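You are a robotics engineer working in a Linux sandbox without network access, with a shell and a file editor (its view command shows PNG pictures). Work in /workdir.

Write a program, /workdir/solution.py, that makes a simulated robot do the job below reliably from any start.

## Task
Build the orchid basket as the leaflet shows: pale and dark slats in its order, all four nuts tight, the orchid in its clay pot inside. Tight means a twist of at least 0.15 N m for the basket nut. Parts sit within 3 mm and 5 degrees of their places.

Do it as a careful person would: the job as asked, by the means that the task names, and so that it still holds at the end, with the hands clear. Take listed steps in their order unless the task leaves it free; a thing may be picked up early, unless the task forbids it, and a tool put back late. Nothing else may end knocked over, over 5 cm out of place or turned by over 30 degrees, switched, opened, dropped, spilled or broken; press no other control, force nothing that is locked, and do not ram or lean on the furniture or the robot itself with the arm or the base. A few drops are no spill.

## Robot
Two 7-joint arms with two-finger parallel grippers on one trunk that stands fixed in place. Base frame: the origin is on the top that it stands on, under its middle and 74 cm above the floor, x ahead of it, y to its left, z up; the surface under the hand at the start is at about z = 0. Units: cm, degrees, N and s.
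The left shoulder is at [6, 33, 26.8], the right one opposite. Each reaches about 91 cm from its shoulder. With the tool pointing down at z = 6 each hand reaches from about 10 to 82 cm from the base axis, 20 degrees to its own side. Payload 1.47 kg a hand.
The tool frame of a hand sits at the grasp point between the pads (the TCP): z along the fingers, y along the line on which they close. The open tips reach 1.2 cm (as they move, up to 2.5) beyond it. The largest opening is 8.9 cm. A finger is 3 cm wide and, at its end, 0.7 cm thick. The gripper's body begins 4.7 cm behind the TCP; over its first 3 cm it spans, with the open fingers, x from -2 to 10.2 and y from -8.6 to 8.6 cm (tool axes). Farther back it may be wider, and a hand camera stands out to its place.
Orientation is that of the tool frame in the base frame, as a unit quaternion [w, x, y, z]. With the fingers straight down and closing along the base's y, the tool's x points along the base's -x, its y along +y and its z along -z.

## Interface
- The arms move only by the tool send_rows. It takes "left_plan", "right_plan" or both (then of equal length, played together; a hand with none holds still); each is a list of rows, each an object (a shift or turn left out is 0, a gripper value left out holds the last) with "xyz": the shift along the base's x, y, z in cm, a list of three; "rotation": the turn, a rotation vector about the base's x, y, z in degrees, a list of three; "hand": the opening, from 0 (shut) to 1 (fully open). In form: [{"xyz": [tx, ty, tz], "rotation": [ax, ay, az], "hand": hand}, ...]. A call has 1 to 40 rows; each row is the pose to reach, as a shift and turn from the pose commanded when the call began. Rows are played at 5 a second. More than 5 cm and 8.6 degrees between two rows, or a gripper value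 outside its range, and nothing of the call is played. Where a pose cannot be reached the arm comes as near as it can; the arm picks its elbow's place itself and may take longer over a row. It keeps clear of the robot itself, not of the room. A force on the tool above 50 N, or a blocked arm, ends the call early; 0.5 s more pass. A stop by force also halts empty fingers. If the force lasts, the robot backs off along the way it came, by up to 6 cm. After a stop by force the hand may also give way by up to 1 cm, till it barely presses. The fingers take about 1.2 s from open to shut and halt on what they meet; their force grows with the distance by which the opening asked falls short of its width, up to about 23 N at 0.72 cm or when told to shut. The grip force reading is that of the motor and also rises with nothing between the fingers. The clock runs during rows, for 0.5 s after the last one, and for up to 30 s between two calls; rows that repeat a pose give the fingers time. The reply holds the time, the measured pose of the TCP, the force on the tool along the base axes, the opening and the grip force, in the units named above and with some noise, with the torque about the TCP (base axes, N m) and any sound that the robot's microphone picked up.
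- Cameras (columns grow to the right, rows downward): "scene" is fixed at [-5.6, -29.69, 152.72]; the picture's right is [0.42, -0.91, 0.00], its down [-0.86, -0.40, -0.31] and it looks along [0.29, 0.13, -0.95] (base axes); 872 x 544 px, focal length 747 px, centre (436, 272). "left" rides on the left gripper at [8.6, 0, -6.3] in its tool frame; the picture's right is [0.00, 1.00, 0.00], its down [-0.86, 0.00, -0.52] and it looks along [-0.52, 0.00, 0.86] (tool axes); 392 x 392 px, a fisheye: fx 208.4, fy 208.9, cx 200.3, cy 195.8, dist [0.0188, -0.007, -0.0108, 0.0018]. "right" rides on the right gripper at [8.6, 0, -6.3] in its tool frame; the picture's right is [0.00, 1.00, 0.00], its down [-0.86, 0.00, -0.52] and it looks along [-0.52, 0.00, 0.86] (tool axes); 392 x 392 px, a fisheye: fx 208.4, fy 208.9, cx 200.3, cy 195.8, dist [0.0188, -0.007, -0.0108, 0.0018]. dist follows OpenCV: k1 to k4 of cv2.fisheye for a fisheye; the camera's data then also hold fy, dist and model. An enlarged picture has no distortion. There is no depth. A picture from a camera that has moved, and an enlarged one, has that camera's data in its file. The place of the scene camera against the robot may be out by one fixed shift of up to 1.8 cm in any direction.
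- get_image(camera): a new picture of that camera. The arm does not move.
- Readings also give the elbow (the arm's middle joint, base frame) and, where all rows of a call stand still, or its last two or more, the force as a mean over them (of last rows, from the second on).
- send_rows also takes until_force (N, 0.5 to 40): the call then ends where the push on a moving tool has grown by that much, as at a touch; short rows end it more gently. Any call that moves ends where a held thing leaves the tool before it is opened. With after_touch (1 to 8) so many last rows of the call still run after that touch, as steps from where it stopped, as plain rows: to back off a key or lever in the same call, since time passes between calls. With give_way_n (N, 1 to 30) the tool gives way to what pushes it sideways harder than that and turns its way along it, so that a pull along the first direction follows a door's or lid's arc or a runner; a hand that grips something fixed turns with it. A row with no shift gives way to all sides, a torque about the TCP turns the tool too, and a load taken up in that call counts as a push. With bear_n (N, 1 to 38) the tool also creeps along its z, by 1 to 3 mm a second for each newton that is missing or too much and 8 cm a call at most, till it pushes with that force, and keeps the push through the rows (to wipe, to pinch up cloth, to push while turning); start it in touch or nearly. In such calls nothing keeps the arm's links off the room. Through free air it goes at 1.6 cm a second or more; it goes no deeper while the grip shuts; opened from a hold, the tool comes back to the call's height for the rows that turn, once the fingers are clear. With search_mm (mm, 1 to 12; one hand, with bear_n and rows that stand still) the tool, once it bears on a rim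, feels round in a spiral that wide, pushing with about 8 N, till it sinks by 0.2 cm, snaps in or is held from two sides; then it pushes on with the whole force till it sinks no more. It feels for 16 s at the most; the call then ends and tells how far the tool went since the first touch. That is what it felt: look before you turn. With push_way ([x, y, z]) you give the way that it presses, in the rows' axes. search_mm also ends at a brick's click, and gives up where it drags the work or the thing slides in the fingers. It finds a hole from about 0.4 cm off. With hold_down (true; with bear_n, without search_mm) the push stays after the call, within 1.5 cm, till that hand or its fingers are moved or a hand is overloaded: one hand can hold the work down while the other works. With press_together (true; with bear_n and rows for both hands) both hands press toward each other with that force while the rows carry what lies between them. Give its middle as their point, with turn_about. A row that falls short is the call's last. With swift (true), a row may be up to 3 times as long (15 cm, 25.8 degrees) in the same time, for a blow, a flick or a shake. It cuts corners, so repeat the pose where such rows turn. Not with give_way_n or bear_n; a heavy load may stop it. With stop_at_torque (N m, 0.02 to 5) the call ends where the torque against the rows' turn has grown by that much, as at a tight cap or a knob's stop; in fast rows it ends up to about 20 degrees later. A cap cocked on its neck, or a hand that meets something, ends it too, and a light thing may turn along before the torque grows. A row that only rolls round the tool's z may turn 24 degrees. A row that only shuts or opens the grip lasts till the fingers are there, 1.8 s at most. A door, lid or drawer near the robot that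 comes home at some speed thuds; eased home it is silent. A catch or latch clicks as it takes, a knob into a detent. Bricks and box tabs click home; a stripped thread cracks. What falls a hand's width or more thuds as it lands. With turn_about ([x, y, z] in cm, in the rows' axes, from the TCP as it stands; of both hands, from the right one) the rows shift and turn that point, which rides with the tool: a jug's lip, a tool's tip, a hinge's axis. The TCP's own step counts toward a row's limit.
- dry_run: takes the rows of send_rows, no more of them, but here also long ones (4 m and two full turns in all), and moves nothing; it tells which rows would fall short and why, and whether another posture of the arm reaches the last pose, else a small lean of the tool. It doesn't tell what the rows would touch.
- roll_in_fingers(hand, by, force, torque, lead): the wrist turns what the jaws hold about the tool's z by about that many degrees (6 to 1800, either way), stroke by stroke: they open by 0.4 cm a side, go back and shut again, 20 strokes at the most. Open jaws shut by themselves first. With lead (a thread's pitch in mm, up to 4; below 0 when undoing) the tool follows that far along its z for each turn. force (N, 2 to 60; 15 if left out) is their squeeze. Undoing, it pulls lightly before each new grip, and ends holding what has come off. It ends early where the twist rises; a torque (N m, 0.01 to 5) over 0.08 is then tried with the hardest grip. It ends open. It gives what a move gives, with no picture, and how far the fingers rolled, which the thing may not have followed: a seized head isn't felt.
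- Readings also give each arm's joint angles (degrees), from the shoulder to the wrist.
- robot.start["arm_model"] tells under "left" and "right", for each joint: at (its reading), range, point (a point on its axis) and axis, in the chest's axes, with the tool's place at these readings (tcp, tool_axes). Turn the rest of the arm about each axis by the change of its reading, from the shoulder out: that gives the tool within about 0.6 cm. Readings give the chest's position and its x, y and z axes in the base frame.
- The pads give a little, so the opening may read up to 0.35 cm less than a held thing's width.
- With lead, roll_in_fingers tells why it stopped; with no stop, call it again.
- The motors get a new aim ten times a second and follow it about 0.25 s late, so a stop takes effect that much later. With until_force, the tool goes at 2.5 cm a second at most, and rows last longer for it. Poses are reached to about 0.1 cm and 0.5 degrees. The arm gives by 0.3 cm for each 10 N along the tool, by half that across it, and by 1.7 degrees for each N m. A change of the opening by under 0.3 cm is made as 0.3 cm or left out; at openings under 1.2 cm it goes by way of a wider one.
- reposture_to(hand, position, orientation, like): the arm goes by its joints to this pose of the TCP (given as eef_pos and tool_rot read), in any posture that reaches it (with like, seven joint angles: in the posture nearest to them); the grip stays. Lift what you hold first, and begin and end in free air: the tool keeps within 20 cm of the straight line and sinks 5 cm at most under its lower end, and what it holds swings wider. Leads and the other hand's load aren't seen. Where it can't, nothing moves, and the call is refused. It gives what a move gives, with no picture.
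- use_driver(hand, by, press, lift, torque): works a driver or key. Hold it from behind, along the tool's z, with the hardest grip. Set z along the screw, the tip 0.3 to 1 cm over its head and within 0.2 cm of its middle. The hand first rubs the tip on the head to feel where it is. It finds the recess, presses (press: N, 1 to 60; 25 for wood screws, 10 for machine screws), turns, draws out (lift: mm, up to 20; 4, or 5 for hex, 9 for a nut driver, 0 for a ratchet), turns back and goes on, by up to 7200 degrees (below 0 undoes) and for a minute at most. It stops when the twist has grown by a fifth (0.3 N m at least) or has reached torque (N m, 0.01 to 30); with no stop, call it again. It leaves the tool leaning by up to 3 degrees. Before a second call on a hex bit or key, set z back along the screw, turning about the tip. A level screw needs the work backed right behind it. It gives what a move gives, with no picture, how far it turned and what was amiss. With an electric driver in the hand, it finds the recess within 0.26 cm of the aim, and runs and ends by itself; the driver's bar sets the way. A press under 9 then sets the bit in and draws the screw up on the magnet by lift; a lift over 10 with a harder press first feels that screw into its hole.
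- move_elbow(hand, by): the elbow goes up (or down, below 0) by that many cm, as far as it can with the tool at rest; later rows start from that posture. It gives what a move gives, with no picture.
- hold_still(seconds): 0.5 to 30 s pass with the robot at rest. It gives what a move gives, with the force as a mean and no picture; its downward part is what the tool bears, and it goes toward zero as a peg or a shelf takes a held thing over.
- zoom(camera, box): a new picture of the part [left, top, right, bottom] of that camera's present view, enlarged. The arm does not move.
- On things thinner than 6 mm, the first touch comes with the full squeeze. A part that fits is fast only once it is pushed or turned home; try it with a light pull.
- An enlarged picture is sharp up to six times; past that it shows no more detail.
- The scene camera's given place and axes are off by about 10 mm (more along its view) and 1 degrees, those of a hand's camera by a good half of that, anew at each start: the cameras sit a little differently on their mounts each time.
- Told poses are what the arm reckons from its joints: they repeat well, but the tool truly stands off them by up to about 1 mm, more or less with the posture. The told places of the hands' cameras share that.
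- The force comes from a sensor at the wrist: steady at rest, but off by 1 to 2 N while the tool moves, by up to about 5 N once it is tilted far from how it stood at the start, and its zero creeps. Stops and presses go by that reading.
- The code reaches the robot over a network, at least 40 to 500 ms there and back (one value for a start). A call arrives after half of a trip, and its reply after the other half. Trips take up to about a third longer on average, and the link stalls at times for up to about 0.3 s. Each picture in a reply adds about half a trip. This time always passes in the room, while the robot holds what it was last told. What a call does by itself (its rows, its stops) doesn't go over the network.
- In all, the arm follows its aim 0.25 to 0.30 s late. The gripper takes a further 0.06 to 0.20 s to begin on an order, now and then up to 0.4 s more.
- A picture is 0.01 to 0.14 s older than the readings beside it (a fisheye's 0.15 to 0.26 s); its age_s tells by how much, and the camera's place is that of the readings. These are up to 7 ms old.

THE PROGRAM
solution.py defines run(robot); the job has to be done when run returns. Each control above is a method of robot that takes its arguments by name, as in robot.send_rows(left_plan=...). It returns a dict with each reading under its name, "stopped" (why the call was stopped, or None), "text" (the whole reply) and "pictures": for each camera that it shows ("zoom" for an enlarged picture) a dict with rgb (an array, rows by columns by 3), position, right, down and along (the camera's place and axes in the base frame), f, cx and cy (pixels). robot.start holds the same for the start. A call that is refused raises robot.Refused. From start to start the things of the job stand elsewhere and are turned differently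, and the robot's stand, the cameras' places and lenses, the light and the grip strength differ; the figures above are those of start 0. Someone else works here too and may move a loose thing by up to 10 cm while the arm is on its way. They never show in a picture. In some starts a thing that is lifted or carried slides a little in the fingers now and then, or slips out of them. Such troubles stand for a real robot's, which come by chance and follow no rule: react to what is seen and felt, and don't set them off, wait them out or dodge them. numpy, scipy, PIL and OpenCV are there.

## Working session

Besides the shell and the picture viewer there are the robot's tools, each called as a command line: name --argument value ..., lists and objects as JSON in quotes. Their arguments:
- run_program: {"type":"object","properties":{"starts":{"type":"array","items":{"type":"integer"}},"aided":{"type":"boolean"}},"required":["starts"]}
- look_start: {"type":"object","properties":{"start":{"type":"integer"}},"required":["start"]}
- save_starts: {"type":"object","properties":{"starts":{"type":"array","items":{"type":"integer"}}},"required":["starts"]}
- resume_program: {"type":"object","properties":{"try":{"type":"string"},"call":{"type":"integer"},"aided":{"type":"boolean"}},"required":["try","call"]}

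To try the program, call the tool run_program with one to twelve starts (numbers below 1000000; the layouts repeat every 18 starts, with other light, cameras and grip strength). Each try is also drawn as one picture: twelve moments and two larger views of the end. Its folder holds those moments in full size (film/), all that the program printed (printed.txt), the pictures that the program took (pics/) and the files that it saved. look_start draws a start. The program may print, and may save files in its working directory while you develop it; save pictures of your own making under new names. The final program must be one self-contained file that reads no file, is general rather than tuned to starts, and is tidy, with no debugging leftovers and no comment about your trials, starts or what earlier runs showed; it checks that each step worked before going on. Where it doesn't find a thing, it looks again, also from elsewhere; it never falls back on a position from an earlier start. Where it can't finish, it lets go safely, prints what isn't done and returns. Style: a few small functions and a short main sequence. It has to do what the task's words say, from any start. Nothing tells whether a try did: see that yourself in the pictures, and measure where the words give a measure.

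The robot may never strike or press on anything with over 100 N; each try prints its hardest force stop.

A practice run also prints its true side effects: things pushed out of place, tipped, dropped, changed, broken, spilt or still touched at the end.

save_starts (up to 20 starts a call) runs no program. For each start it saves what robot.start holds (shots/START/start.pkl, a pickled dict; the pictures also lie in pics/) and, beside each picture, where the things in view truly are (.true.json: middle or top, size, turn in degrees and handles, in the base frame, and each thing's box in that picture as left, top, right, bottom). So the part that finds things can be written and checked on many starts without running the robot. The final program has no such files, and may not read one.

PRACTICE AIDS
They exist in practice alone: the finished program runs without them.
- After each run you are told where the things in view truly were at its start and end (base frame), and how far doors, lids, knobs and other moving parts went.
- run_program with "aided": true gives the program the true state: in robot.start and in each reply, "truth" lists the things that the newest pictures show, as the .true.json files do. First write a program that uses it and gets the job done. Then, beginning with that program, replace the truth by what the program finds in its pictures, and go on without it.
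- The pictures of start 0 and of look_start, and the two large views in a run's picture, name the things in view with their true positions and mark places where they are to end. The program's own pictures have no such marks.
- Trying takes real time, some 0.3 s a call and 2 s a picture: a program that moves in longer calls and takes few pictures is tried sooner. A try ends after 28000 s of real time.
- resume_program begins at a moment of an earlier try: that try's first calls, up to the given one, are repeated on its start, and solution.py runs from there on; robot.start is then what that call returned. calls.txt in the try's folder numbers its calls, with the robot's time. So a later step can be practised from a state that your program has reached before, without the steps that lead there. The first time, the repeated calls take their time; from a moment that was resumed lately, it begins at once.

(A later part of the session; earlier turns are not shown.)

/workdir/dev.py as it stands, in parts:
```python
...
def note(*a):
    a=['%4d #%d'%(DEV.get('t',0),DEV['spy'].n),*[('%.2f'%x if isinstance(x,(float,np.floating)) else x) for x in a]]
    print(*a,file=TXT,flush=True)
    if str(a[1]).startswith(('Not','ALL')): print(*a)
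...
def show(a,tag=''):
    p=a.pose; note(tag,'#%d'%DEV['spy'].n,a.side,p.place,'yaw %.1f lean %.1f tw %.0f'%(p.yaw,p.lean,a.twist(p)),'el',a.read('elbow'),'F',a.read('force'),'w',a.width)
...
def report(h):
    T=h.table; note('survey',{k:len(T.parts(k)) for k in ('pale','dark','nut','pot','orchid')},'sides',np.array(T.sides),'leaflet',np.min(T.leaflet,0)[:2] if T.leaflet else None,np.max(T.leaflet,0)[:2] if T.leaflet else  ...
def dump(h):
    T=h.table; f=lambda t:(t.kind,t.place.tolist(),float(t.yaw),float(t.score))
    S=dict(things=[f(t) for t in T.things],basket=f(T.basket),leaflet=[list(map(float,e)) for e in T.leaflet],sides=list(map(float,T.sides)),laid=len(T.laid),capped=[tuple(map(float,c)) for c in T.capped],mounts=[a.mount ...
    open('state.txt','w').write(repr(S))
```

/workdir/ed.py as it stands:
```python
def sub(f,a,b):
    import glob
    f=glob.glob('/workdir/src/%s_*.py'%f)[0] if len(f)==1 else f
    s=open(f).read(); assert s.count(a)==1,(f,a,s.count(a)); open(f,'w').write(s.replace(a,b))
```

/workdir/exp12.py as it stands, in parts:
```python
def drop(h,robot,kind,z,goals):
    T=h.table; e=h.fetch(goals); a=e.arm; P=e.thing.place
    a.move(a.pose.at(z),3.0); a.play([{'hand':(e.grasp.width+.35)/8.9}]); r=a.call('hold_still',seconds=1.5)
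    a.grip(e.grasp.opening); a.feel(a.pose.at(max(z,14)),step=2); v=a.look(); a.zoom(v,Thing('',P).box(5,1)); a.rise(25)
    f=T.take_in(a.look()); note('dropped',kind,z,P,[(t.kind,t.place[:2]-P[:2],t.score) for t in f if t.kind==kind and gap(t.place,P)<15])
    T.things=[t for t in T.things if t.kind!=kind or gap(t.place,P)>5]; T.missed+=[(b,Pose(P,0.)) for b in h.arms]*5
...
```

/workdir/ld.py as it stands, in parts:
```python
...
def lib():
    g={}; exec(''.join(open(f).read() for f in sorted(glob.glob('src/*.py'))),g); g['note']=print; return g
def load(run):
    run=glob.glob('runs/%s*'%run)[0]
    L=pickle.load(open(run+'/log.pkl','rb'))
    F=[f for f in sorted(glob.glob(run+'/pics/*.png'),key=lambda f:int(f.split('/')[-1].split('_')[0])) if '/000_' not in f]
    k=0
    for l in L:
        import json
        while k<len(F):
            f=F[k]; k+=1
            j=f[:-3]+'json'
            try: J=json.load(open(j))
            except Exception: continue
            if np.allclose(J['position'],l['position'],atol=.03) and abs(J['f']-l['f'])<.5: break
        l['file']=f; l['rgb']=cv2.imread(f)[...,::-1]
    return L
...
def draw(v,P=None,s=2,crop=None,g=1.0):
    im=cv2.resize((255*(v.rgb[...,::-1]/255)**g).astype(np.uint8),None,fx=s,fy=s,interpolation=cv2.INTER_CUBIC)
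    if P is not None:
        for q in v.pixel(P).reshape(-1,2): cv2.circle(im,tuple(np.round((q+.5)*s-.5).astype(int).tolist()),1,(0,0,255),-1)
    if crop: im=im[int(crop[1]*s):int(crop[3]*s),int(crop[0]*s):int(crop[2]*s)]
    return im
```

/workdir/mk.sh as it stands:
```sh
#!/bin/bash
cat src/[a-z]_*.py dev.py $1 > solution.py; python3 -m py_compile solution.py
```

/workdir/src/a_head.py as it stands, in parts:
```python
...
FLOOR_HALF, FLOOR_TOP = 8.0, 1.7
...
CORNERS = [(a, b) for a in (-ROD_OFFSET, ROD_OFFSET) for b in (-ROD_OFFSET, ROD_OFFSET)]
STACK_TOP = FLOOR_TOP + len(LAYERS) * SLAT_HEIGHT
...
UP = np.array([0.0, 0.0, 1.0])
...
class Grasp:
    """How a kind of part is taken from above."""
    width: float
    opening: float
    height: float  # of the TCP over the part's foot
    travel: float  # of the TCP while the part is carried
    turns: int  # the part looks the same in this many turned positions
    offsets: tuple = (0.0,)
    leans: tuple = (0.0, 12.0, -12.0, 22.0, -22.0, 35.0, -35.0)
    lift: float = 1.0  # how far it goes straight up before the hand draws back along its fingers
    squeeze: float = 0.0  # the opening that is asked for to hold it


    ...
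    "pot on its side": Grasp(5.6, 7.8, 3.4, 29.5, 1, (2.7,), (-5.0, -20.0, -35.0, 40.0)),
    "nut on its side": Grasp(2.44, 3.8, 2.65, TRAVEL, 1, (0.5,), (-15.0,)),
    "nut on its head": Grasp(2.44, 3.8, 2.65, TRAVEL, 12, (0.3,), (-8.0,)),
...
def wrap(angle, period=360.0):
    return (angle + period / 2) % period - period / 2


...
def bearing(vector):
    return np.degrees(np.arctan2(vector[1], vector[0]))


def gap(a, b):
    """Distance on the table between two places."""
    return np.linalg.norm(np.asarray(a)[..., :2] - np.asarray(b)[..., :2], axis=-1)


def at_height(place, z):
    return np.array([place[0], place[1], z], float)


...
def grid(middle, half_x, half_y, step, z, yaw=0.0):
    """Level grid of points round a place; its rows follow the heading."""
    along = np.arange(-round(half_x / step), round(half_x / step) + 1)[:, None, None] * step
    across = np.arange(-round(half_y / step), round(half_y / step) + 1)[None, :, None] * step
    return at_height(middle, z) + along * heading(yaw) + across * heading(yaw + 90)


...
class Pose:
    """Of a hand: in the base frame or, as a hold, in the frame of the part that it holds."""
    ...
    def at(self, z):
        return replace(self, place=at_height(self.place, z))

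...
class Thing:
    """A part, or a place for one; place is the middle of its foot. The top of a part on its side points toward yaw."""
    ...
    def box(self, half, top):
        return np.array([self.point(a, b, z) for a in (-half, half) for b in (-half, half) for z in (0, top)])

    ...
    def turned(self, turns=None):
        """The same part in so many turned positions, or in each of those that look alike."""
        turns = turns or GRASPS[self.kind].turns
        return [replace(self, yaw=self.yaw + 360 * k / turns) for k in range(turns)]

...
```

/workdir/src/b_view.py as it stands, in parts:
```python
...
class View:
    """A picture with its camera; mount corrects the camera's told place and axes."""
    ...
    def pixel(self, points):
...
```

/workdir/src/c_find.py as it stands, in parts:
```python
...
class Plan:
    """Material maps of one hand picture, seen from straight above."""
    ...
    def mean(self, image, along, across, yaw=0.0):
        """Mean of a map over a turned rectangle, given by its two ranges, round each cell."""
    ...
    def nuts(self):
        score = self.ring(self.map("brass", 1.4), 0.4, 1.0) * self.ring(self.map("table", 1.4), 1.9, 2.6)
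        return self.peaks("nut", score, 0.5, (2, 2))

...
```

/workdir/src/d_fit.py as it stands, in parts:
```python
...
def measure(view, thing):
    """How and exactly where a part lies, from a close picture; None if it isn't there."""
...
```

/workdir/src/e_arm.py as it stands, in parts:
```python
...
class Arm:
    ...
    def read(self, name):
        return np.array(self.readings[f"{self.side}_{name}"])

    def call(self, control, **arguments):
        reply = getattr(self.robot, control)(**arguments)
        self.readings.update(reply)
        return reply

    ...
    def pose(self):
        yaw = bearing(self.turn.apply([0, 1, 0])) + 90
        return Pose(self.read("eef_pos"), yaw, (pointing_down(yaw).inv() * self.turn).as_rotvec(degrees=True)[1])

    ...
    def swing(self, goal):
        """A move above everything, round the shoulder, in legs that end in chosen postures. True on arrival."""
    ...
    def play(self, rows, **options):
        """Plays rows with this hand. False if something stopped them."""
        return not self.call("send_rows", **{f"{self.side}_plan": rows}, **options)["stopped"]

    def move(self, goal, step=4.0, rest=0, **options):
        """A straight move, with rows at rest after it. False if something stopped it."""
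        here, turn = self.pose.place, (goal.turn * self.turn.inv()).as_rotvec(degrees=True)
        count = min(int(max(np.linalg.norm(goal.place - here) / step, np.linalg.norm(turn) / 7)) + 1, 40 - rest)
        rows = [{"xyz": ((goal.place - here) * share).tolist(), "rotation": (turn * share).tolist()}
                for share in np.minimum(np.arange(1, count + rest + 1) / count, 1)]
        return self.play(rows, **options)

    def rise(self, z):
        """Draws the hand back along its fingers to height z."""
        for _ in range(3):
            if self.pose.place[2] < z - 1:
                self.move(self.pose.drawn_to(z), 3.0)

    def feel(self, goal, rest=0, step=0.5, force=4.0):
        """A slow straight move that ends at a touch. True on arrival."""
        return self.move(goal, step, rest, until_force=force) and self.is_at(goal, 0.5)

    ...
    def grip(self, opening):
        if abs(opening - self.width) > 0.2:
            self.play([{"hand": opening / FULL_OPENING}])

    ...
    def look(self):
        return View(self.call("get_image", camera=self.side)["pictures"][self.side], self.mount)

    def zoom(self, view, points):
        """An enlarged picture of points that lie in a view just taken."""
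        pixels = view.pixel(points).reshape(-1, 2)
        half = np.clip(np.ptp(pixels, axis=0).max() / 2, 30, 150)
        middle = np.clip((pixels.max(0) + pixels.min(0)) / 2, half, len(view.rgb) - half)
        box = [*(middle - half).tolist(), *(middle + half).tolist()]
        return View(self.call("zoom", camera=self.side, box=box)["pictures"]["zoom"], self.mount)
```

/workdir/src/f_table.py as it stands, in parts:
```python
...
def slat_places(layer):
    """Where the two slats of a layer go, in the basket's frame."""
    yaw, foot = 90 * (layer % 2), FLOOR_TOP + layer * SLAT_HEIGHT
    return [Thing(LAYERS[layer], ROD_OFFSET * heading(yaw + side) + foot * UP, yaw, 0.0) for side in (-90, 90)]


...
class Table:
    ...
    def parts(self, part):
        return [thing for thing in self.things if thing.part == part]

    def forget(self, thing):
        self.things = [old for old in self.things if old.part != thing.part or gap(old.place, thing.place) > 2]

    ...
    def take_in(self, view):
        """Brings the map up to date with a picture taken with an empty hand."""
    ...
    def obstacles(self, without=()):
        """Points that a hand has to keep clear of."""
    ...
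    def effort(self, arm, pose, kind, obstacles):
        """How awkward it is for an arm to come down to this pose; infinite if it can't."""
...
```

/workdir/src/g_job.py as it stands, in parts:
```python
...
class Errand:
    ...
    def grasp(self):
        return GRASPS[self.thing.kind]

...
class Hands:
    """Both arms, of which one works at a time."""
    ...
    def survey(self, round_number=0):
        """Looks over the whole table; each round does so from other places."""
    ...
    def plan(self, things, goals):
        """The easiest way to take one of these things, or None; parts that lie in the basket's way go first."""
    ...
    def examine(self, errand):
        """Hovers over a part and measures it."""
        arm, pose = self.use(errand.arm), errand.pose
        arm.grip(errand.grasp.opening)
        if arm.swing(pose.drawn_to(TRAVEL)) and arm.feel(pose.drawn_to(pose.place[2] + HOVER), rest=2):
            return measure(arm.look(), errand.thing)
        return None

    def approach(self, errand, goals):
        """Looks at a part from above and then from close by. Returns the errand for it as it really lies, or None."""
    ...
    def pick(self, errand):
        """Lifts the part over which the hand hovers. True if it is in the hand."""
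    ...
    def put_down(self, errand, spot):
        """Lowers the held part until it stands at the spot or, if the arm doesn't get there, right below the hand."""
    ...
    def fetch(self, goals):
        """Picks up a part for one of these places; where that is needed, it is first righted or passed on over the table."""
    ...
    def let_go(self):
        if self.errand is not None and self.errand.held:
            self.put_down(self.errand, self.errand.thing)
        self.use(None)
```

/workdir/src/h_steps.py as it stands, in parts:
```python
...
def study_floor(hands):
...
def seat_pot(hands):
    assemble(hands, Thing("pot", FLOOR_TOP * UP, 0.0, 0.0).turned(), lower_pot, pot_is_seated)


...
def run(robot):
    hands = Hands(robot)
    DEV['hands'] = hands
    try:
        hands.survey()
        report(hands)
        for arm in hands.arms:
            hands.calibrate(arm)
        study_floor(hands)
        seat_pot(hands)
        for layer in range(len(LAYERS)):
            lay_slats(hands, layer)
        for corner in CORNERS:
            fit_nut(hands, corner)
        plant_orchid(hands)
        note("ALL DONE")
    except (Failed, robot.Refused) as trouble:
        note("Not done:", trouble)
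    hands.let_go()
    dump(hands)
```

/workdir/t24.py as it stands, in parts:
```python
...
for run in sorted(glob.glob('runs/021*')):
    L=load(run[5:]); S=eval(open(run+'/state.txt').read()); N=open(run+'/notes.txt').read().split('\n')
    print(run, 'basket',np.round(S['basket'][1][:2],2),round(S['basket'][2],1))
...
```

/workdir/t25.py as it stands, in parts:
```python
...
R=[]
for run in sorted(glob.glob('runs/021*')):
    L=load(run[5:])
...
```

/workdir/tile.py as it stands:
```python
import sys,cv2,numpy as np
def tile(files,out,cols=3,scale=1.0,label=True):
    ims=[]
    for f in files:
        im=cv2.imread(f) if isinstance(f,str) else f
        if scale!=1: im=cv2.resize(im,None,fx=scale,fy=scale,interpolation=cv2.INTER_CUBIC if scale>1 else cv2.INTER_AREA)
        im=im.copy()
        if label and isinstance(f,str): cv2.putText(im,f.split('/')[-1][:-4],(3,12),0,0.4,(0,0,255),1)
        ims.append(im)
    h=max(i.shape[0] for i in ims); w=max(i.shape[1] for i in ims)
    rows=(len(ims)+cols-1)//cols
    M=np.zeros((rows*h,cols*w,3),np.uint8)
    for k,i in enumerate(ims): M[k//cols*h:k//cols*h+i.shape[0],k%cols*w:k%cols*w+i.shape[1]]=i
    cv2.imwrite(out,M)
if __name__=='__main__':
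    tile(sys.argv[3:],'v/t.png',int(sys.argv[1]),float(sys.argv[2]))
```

```bash
cd /workdir && cat > t26.py <<'E'
from ld import *
from tile import tile
g=lib(); globals().update(g); out=[]; g['note']=lambda *a:out.append(' '.join('%.2f'%x if isinstance(x,float) else str(x)[:90] for x in a))
ims=[]
for run in sorted(glob.glob('runs/021*'))+['runs/020_start26']:
    L=load(run[5:])
    for l in L:
        if 'dist' not in l or not(l['tag'].startswith(('drop','pick')) and l['pos'][2]<16 and abs(l['width']-3.8)<.2): continue
        v=View(l,l['mount']); N=[n for n in Plan(v).nuts() if gap(n.place,l['pos'])<(9 if 'drop' in l['tag'] else 2)]
        if not N: print(run[-7:],l['n'],'none'); continue
        n=min(N,key=lambda n:gap(n.place,l['pos'])); out.clear(); m=measure(v,n)
        q=v.pixel(n.place+UP); im=draw(v,None,4,(q[0]-20,q[1]-20,q[0]+20,q[1]+20)) if min(q)>20 and max(q)<370 else np.zeros((160,160,3),np.uint8)
        im=cv2.resize(im,(160,160)); cv2.putText(im,'%s %d'%(run[-2:],l['n']),(2,12),0,.4,(255,255,255)); cv2.putText(im,str(m and m.kind),(2,152),0,.45,(255,255,255)); ims.append(im)
        if 'drop' in l['tag'] or not m or m.kind!='nut': print(run[-7:],l['n'],l['tag'][:5],'%.2f d%.1f'%(n.score,gap(n.place,l['pos'])),m and m.kind,out)
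tile(ims,'v.png',9)
E
python3 t26.py
```

```text
start36 158 drop/ 1.00 d4.3 nut on its head ['   nut nut 0.30 0.90', '   nut nut on its head 0.04 0.77']
start36 194 pick/ 1.00 d0.1 nut on its head ['   nut nut 0.30 0.93', '   nut nut on its head 0.08 0.90']
start40 169 drop/ 1.00 d3.9 nut on its head ['   nut nut 0.21 1.00', '   nut nut on its head 0.04 0.97']
start43 240 drop/ 1.00 d0.2 nut ['   nut nut 0.03 0.90']
start46 162 drop/ 1.00 d0.2 nut ['   nut nut 0.01 1.00']
start48 158 drop/ 1.00 d0.1 nut ['   nut nut 0.02 0.97']
start49 203 drop/ 1.00 d0.2 nut ['   nut nut 0.01 0.97']
start50 157 drop/ 1.00 d0.1 nut ['   nut nut 0.01 0.97']
```

View /workdir/v.png

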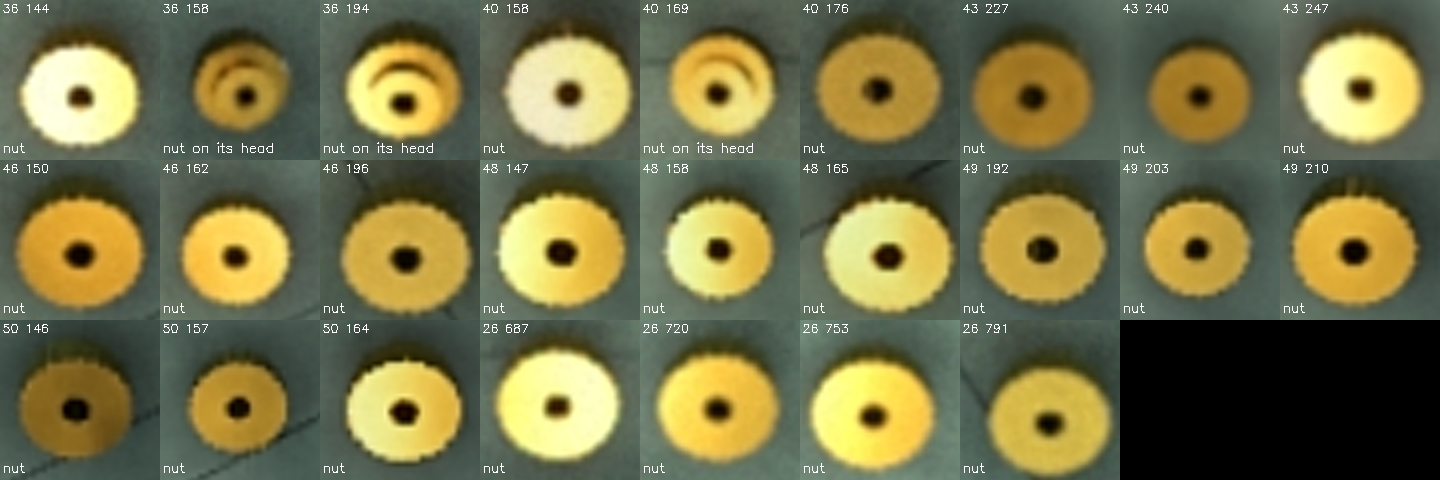

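```bash
cd /workdir && grep -h "dropped" runs/021*/notes.txt | cut -c1-200; cat tile.py
```

```text
 393 #161 dropped nut 10 [ 45.93 -29.75   0.  ] [('nut', array([ 0.01, -4.27]), np.float32(0.9999995)), ('nut', array([9.01, 9.48]), np.float32(0.9999995)), ('nut', array([ 8.01, -1.27]), np.float32(0
 514 #208 dropped nut 20 [ 45.83 -34.05   0.  ] [('nut', array([0.48, 0.66]), np.float32(0.99767643)), ('nut', array([8.23, 3.16]), np.float32(0.9844146))]
 385 #172 dropped nut 10 [ 45.25 -26.15   0.  ] [('nut', array([1.55, 3.64]), np.float32(0.9855389))]
 421 #190 dropped nut 20 [ 43.24 -46.31   0.  ] [('nut', array([10.43,  1.02]), np.float32(0.9999995))]
 537 #243 dropped nut 10 [40.45 10.34  0.  ] [('nut', array([-0.14, -0.15]), np.float32(0.9999995)), ('nut', array([ -0.14, -14.65]), np.float32(0.9987997))]
 570 #261 dropped nut 20 [40.28 -4.52  0.  ] [('nut', array([-0.19,  0.36]), np.float32(0.99892116)), ('nut', array([ 0.31, 14.86]), np.float32(0.99873495)), ('nut', array([ 8.31, -6.64]), np.float32(
 389 #165 dropped nut 10 [ 41.16 -35.22   0.  ] [('nut', array([6.14, 8.15]), np.float32(0.99984276)), ('nut', array([-0.11,  0.15]), np.float32(0.9948932))]
 501 #210 dropped nut 20 [ 52.73 -24.81   0.  ] [('nut', array([-5.54, -2.42]), np.float32(0.9999995)), ('nut', array([ 1.46, -5.42]), np.float32(0.9997307)), ('nut', array([  4.46, -11.92]), np.float
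 354 #161 dropped nut 10 [ 41.96 -36.66   0.  ] [('nut', array([ 0.04, -0.01]), np.float32(0.9991054))]
 389 #179 dropped nut 20 [ 51.64 -51.24   0.  ] [('nut', array([-0.03,  0.31]), np.float32(0.979385))]
 504 #206 dropped nut 10 [ 46.78 -36.59   0.  ] [('nut', array([0.1 , 0.03]), np.float32(0.9999995)), ('nut', array([ 1.6 , -8.47]), np.float32(0.9999995))]
 540 #224 dropped nut 20 [ 48.32 -45.21   0.  ] [('nut', array([ 5.58, -5.07]), np.float32(0.9999995)), ('nut', array([-1.42,  8.43]), np.float32(0.9997446)), ('nut', array([-1.42,  1.43]), np.float32
 353 #160 dropped nut 10 [ 39.93 -42.25   0.  ] [('nut', array([ 5.35, 10.96]), np.float32(0.99926275)), ('nut', array([ 0.1 , -0.04]), np.float32(0.99796164))]
 385 #178 dropped nut 20 [ 45.27 -31.15   0.  ] [('nut', array([ -5.07, -11.03]), np.float32(0.9999844)), ('nut', array([-0.32,  5.72]), np.float32(0.9994445)), ('nut', array([0.18, 0.22]), np.float32
import sys,cv2,numpy as np
def tile(files,out,cols=3,scale=1.0,label=True):
    ims=[]
    for f in files:
        im=cv2.imread(f) if isinstance(f,str) else f
        if scale!=1: im=cv2.resize(im,None,fx=scale,fy=scale,interpolation=cv2.INTER_CUBIC if scale>1 else cv2.INTER_AREA)
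        im=im.copy()
        if label and isinstance(f,str): cv2.putText(im,f.split('/')[-1][:-4],(3,12),0,0.4,(0,0,255),1)
        ims.append(im)
    h=max(i.shape[0] for i in ims); w=max(i.shape[1] for i in ims)
    rows=(len(ims)+cols-1)//cols
    M=np.zeros((rows*h,cols*w,3),np.uint8)
    for k,i in enumerate(ims): M[k//cols*h:k//cols*h+i.shape[0],k%cols*w:k%cols*w+i.shape[1]]=i
    cv2.imwrite(out,M)
if __name__=='__main__':
    tile(sys.argv[3:],'v/t.png',int(sys.argv[1]),float(sys.argv[2]))
```

```bash
cd /workdir && python3 - <<'E'
import glob,pickle,numpy as np
M={}
for r in sorted(glob.glob('runs/021*')):
    S=eval(open(r+'/state.txt').read()); import json
    J=json.load(open(glob.glob(r+'/pics/000_left.json')[0])) if glob.glob(r+'/pics/000_left.json') else None
    L=pickle.load(open(r+'/log.pkl','rb'))
    f=[l for l in L if l['side']=='left' and 'dist' in l][0]['f']
    M[round(float(f),3)]=(int(r.split('start')[1]),np.round(S['mounts'],3).tolist())
print(len(M),list(M))
open('mounts.py','w').write('MOUNTS='+repr(M)+'\n')
E
cat > exp13b.py <<'E'
def quick(robot):
    h=Hands(robot); DEV['hands']=h; f=robot.start['pictures']['left']['f']
    k=min(MOUNTS,key=lambda k:abs(k-f)); assert abs(k-f)<.002; DEV['start']=MOUNTS[k][0]
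    for a,m in zip(h.arms,MOUNTS[k][1]): a.mount=np.array(m)
    h.survey(); report(h); study_floor(h); return h
def topple(h,e,tw,z,lean=72.):
    T=h.table; a=e.arm; ob=T.obstacles(); K=cKDTree(ob[:,:2]); best=None
    for P in grid((42,np.mean(T.sides)),12,44,2,0).reshape(-1,3):
        p=Pose(at_height(P,z),bearing(P-a.shoulder)+tw,lean); room=min(K.query(P[:2])[0],11)
        if room>5:
            c=T.effort(a,p,e.thing.part,ob)*2-room
            if c<np.inf and(best is None or c<best[0]): best=(c,p)
    if best is None: note('no topple spot',tw); return topple(h,e,tw*.5,z,lean) if abs(tw)>5 else None
    p=best[1]; ok=a.swing(p.at(e.grasp.travel)); show(a,'topple'); 
    if ok: ok=a.feel(p,step=1)
    show(a,'low %s'%ok); a.grip(e.grasp.opening); a.rise(25); a.swing(Pose(at_height(p.place,25),p.yaw-tw)); f=T.take_in(a.look())
    note('toppled',[t for t in f if t.part==e.thing.part and gap(t.place,p.place)<10]); return p
def main(robot):
    h=quick(robot); T=h.table; s=DEV['start']; tw=(0,50,-50,80,-80)[s%5]
    ng=Thing('nut',at_height(CORNERS[0],STACK_TOP),0,0.).turned()+Thing('nut',at_height(CORNERS[3],STACK_TOP),0,0.).turned()
    def pot():
        e=h.fetch(Thing("pot", FLOOR_TOP * UP, 0.0, 0.0).turned()); topple(h,e,tw,4.5); seat_pot(h); print('pot ok',DEV['t'])
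    def nut():
        e=h.fetch(ng); others=[t.place for t in T.parts('nut')]; old=T.parts
        T.parts=lambda k:[t for t in old(k) if k!='nut' or all(gap(t.place,o)>2 for o in others)]
        topple(h,e,-tw,2.8)
        e=h.approach(h.plan(T.parts('nut'),ng),ng); note('first',e and e.thing)
        if e and e.thing.kind=='nut on its side':
            t=replace(e.thing,yaw=e.thing.yaw+180); T.forget(t); T.things.append(t); e2=h.plan([t],ng)
            if e2 and s%2==0:
                h.examine(e2)
                if h.pick(e2): topple(h,e2,0,2.8,60.)
        e=h.fetch(ng); print('nut ok',DEV['t']); h.put_down(e,e.thing)
    def slats():
        for z,kind in((8,'pale'),(14,'dark'),(20,'pale'),(24,'dark')):
            e=h.fetch(slat_places(0 if kind=='pale' else 2)[0].turned()); a=e.arm; P=e.thing.place
            a.move(a.pose.at(z),3.0); a.play([{'hand':2.3/8.9}]); a.call('hold_still',seconds=1.); a.grip(3.3); a.rise(25); v=a.look(); a.zoom(v,Thing('',P).box(11,1))
            f=[t for t in T.take_in(v) if t.kind==kind]; t=min(f,key=lambda t:gap(t.place,P)) if f else None
            note('dropped',kind,z,t and(t.place-P,wrap(t.yaw-e.thing.yaw,180),t.score,measure(v,t) is not None)); T.missed+=[(b,Pose(P,0.)) for b in h.arms]*5
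    for f in(pot,nut,slats):
        try: f()
        except (Failed,robot.Refused,AttributeError) as e: note('Not done',f.__name__,e); h.let_go()
    h.let_go(); dump(h)
E
cat mounts.py exp13b.py > exp13.py; ./mk.sh exp13.py
```

```text
1 [208.4]
```

```bash
cd /workdir && ls runs/021_start26 runs/021_start26/pics | head -20; python3 - <<'E'
import glob,pickle,numpy as np,json
M={}
for r in sorted(glob.glob('runs/021*')):
    S=eval(open(r+'/state.txt').read())
    J=json.load(open(r+'/pics/000_scene.json'))
    M[tuple(np.round(J['position'],2).tolist())]=(int(r.split('start')[1]),np.round(S['mounts'],3).tolist())
print(len(M),list(M))
open('mounts.py','w').write('MOUNTS='+repr(M)+'\n')
E
python3 - <<'E'
from ed import sub
sub('exp13b.py',"f=robot.start['pictures']['left']['f']","f=np.array(robot.start['pictures']['scene']['position'])")
sub('exp13b.py',"k=min(MOUNTS,key=lambda k:abs(k-f)); assert abs(k-f)<.002","k=min(MOUNTS,key=lambda k:abs(k-f).max()); assert abs(k-f).max()<.02")
E
cat mounts.py exp13b.py > exp13.py; ./mk.sh exp13.py
```

```text
runs/021_start26:
calls.pkl
calls.txt
el.pkl
film
film.png
log.pkl
notes.txt
pics
printed.txt
solution.py
state.txt

runs/021_start26/pics:
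000_left.json
000_left.png
000_right.json
000_right.png
000_scene.json
000_scene.png
12 [(-5.64, -2.82, 112.46), (12.01, -86.28, 90.39), (-7.73, -96.77, 74.93), (1.4, -106.38, 37.5), (-57.4, -154.53, 63.45), (-14.41, 25.52, 151.93), (11.08, 4.74, 114.02), (-9.41, -0.49, 111.73), (8.72, -31.77, 118.04), (-7.76, -99.59, 39.05), (-2.68, -6.13, 117.52), (-29.65, 34.91, 146.15)]
```

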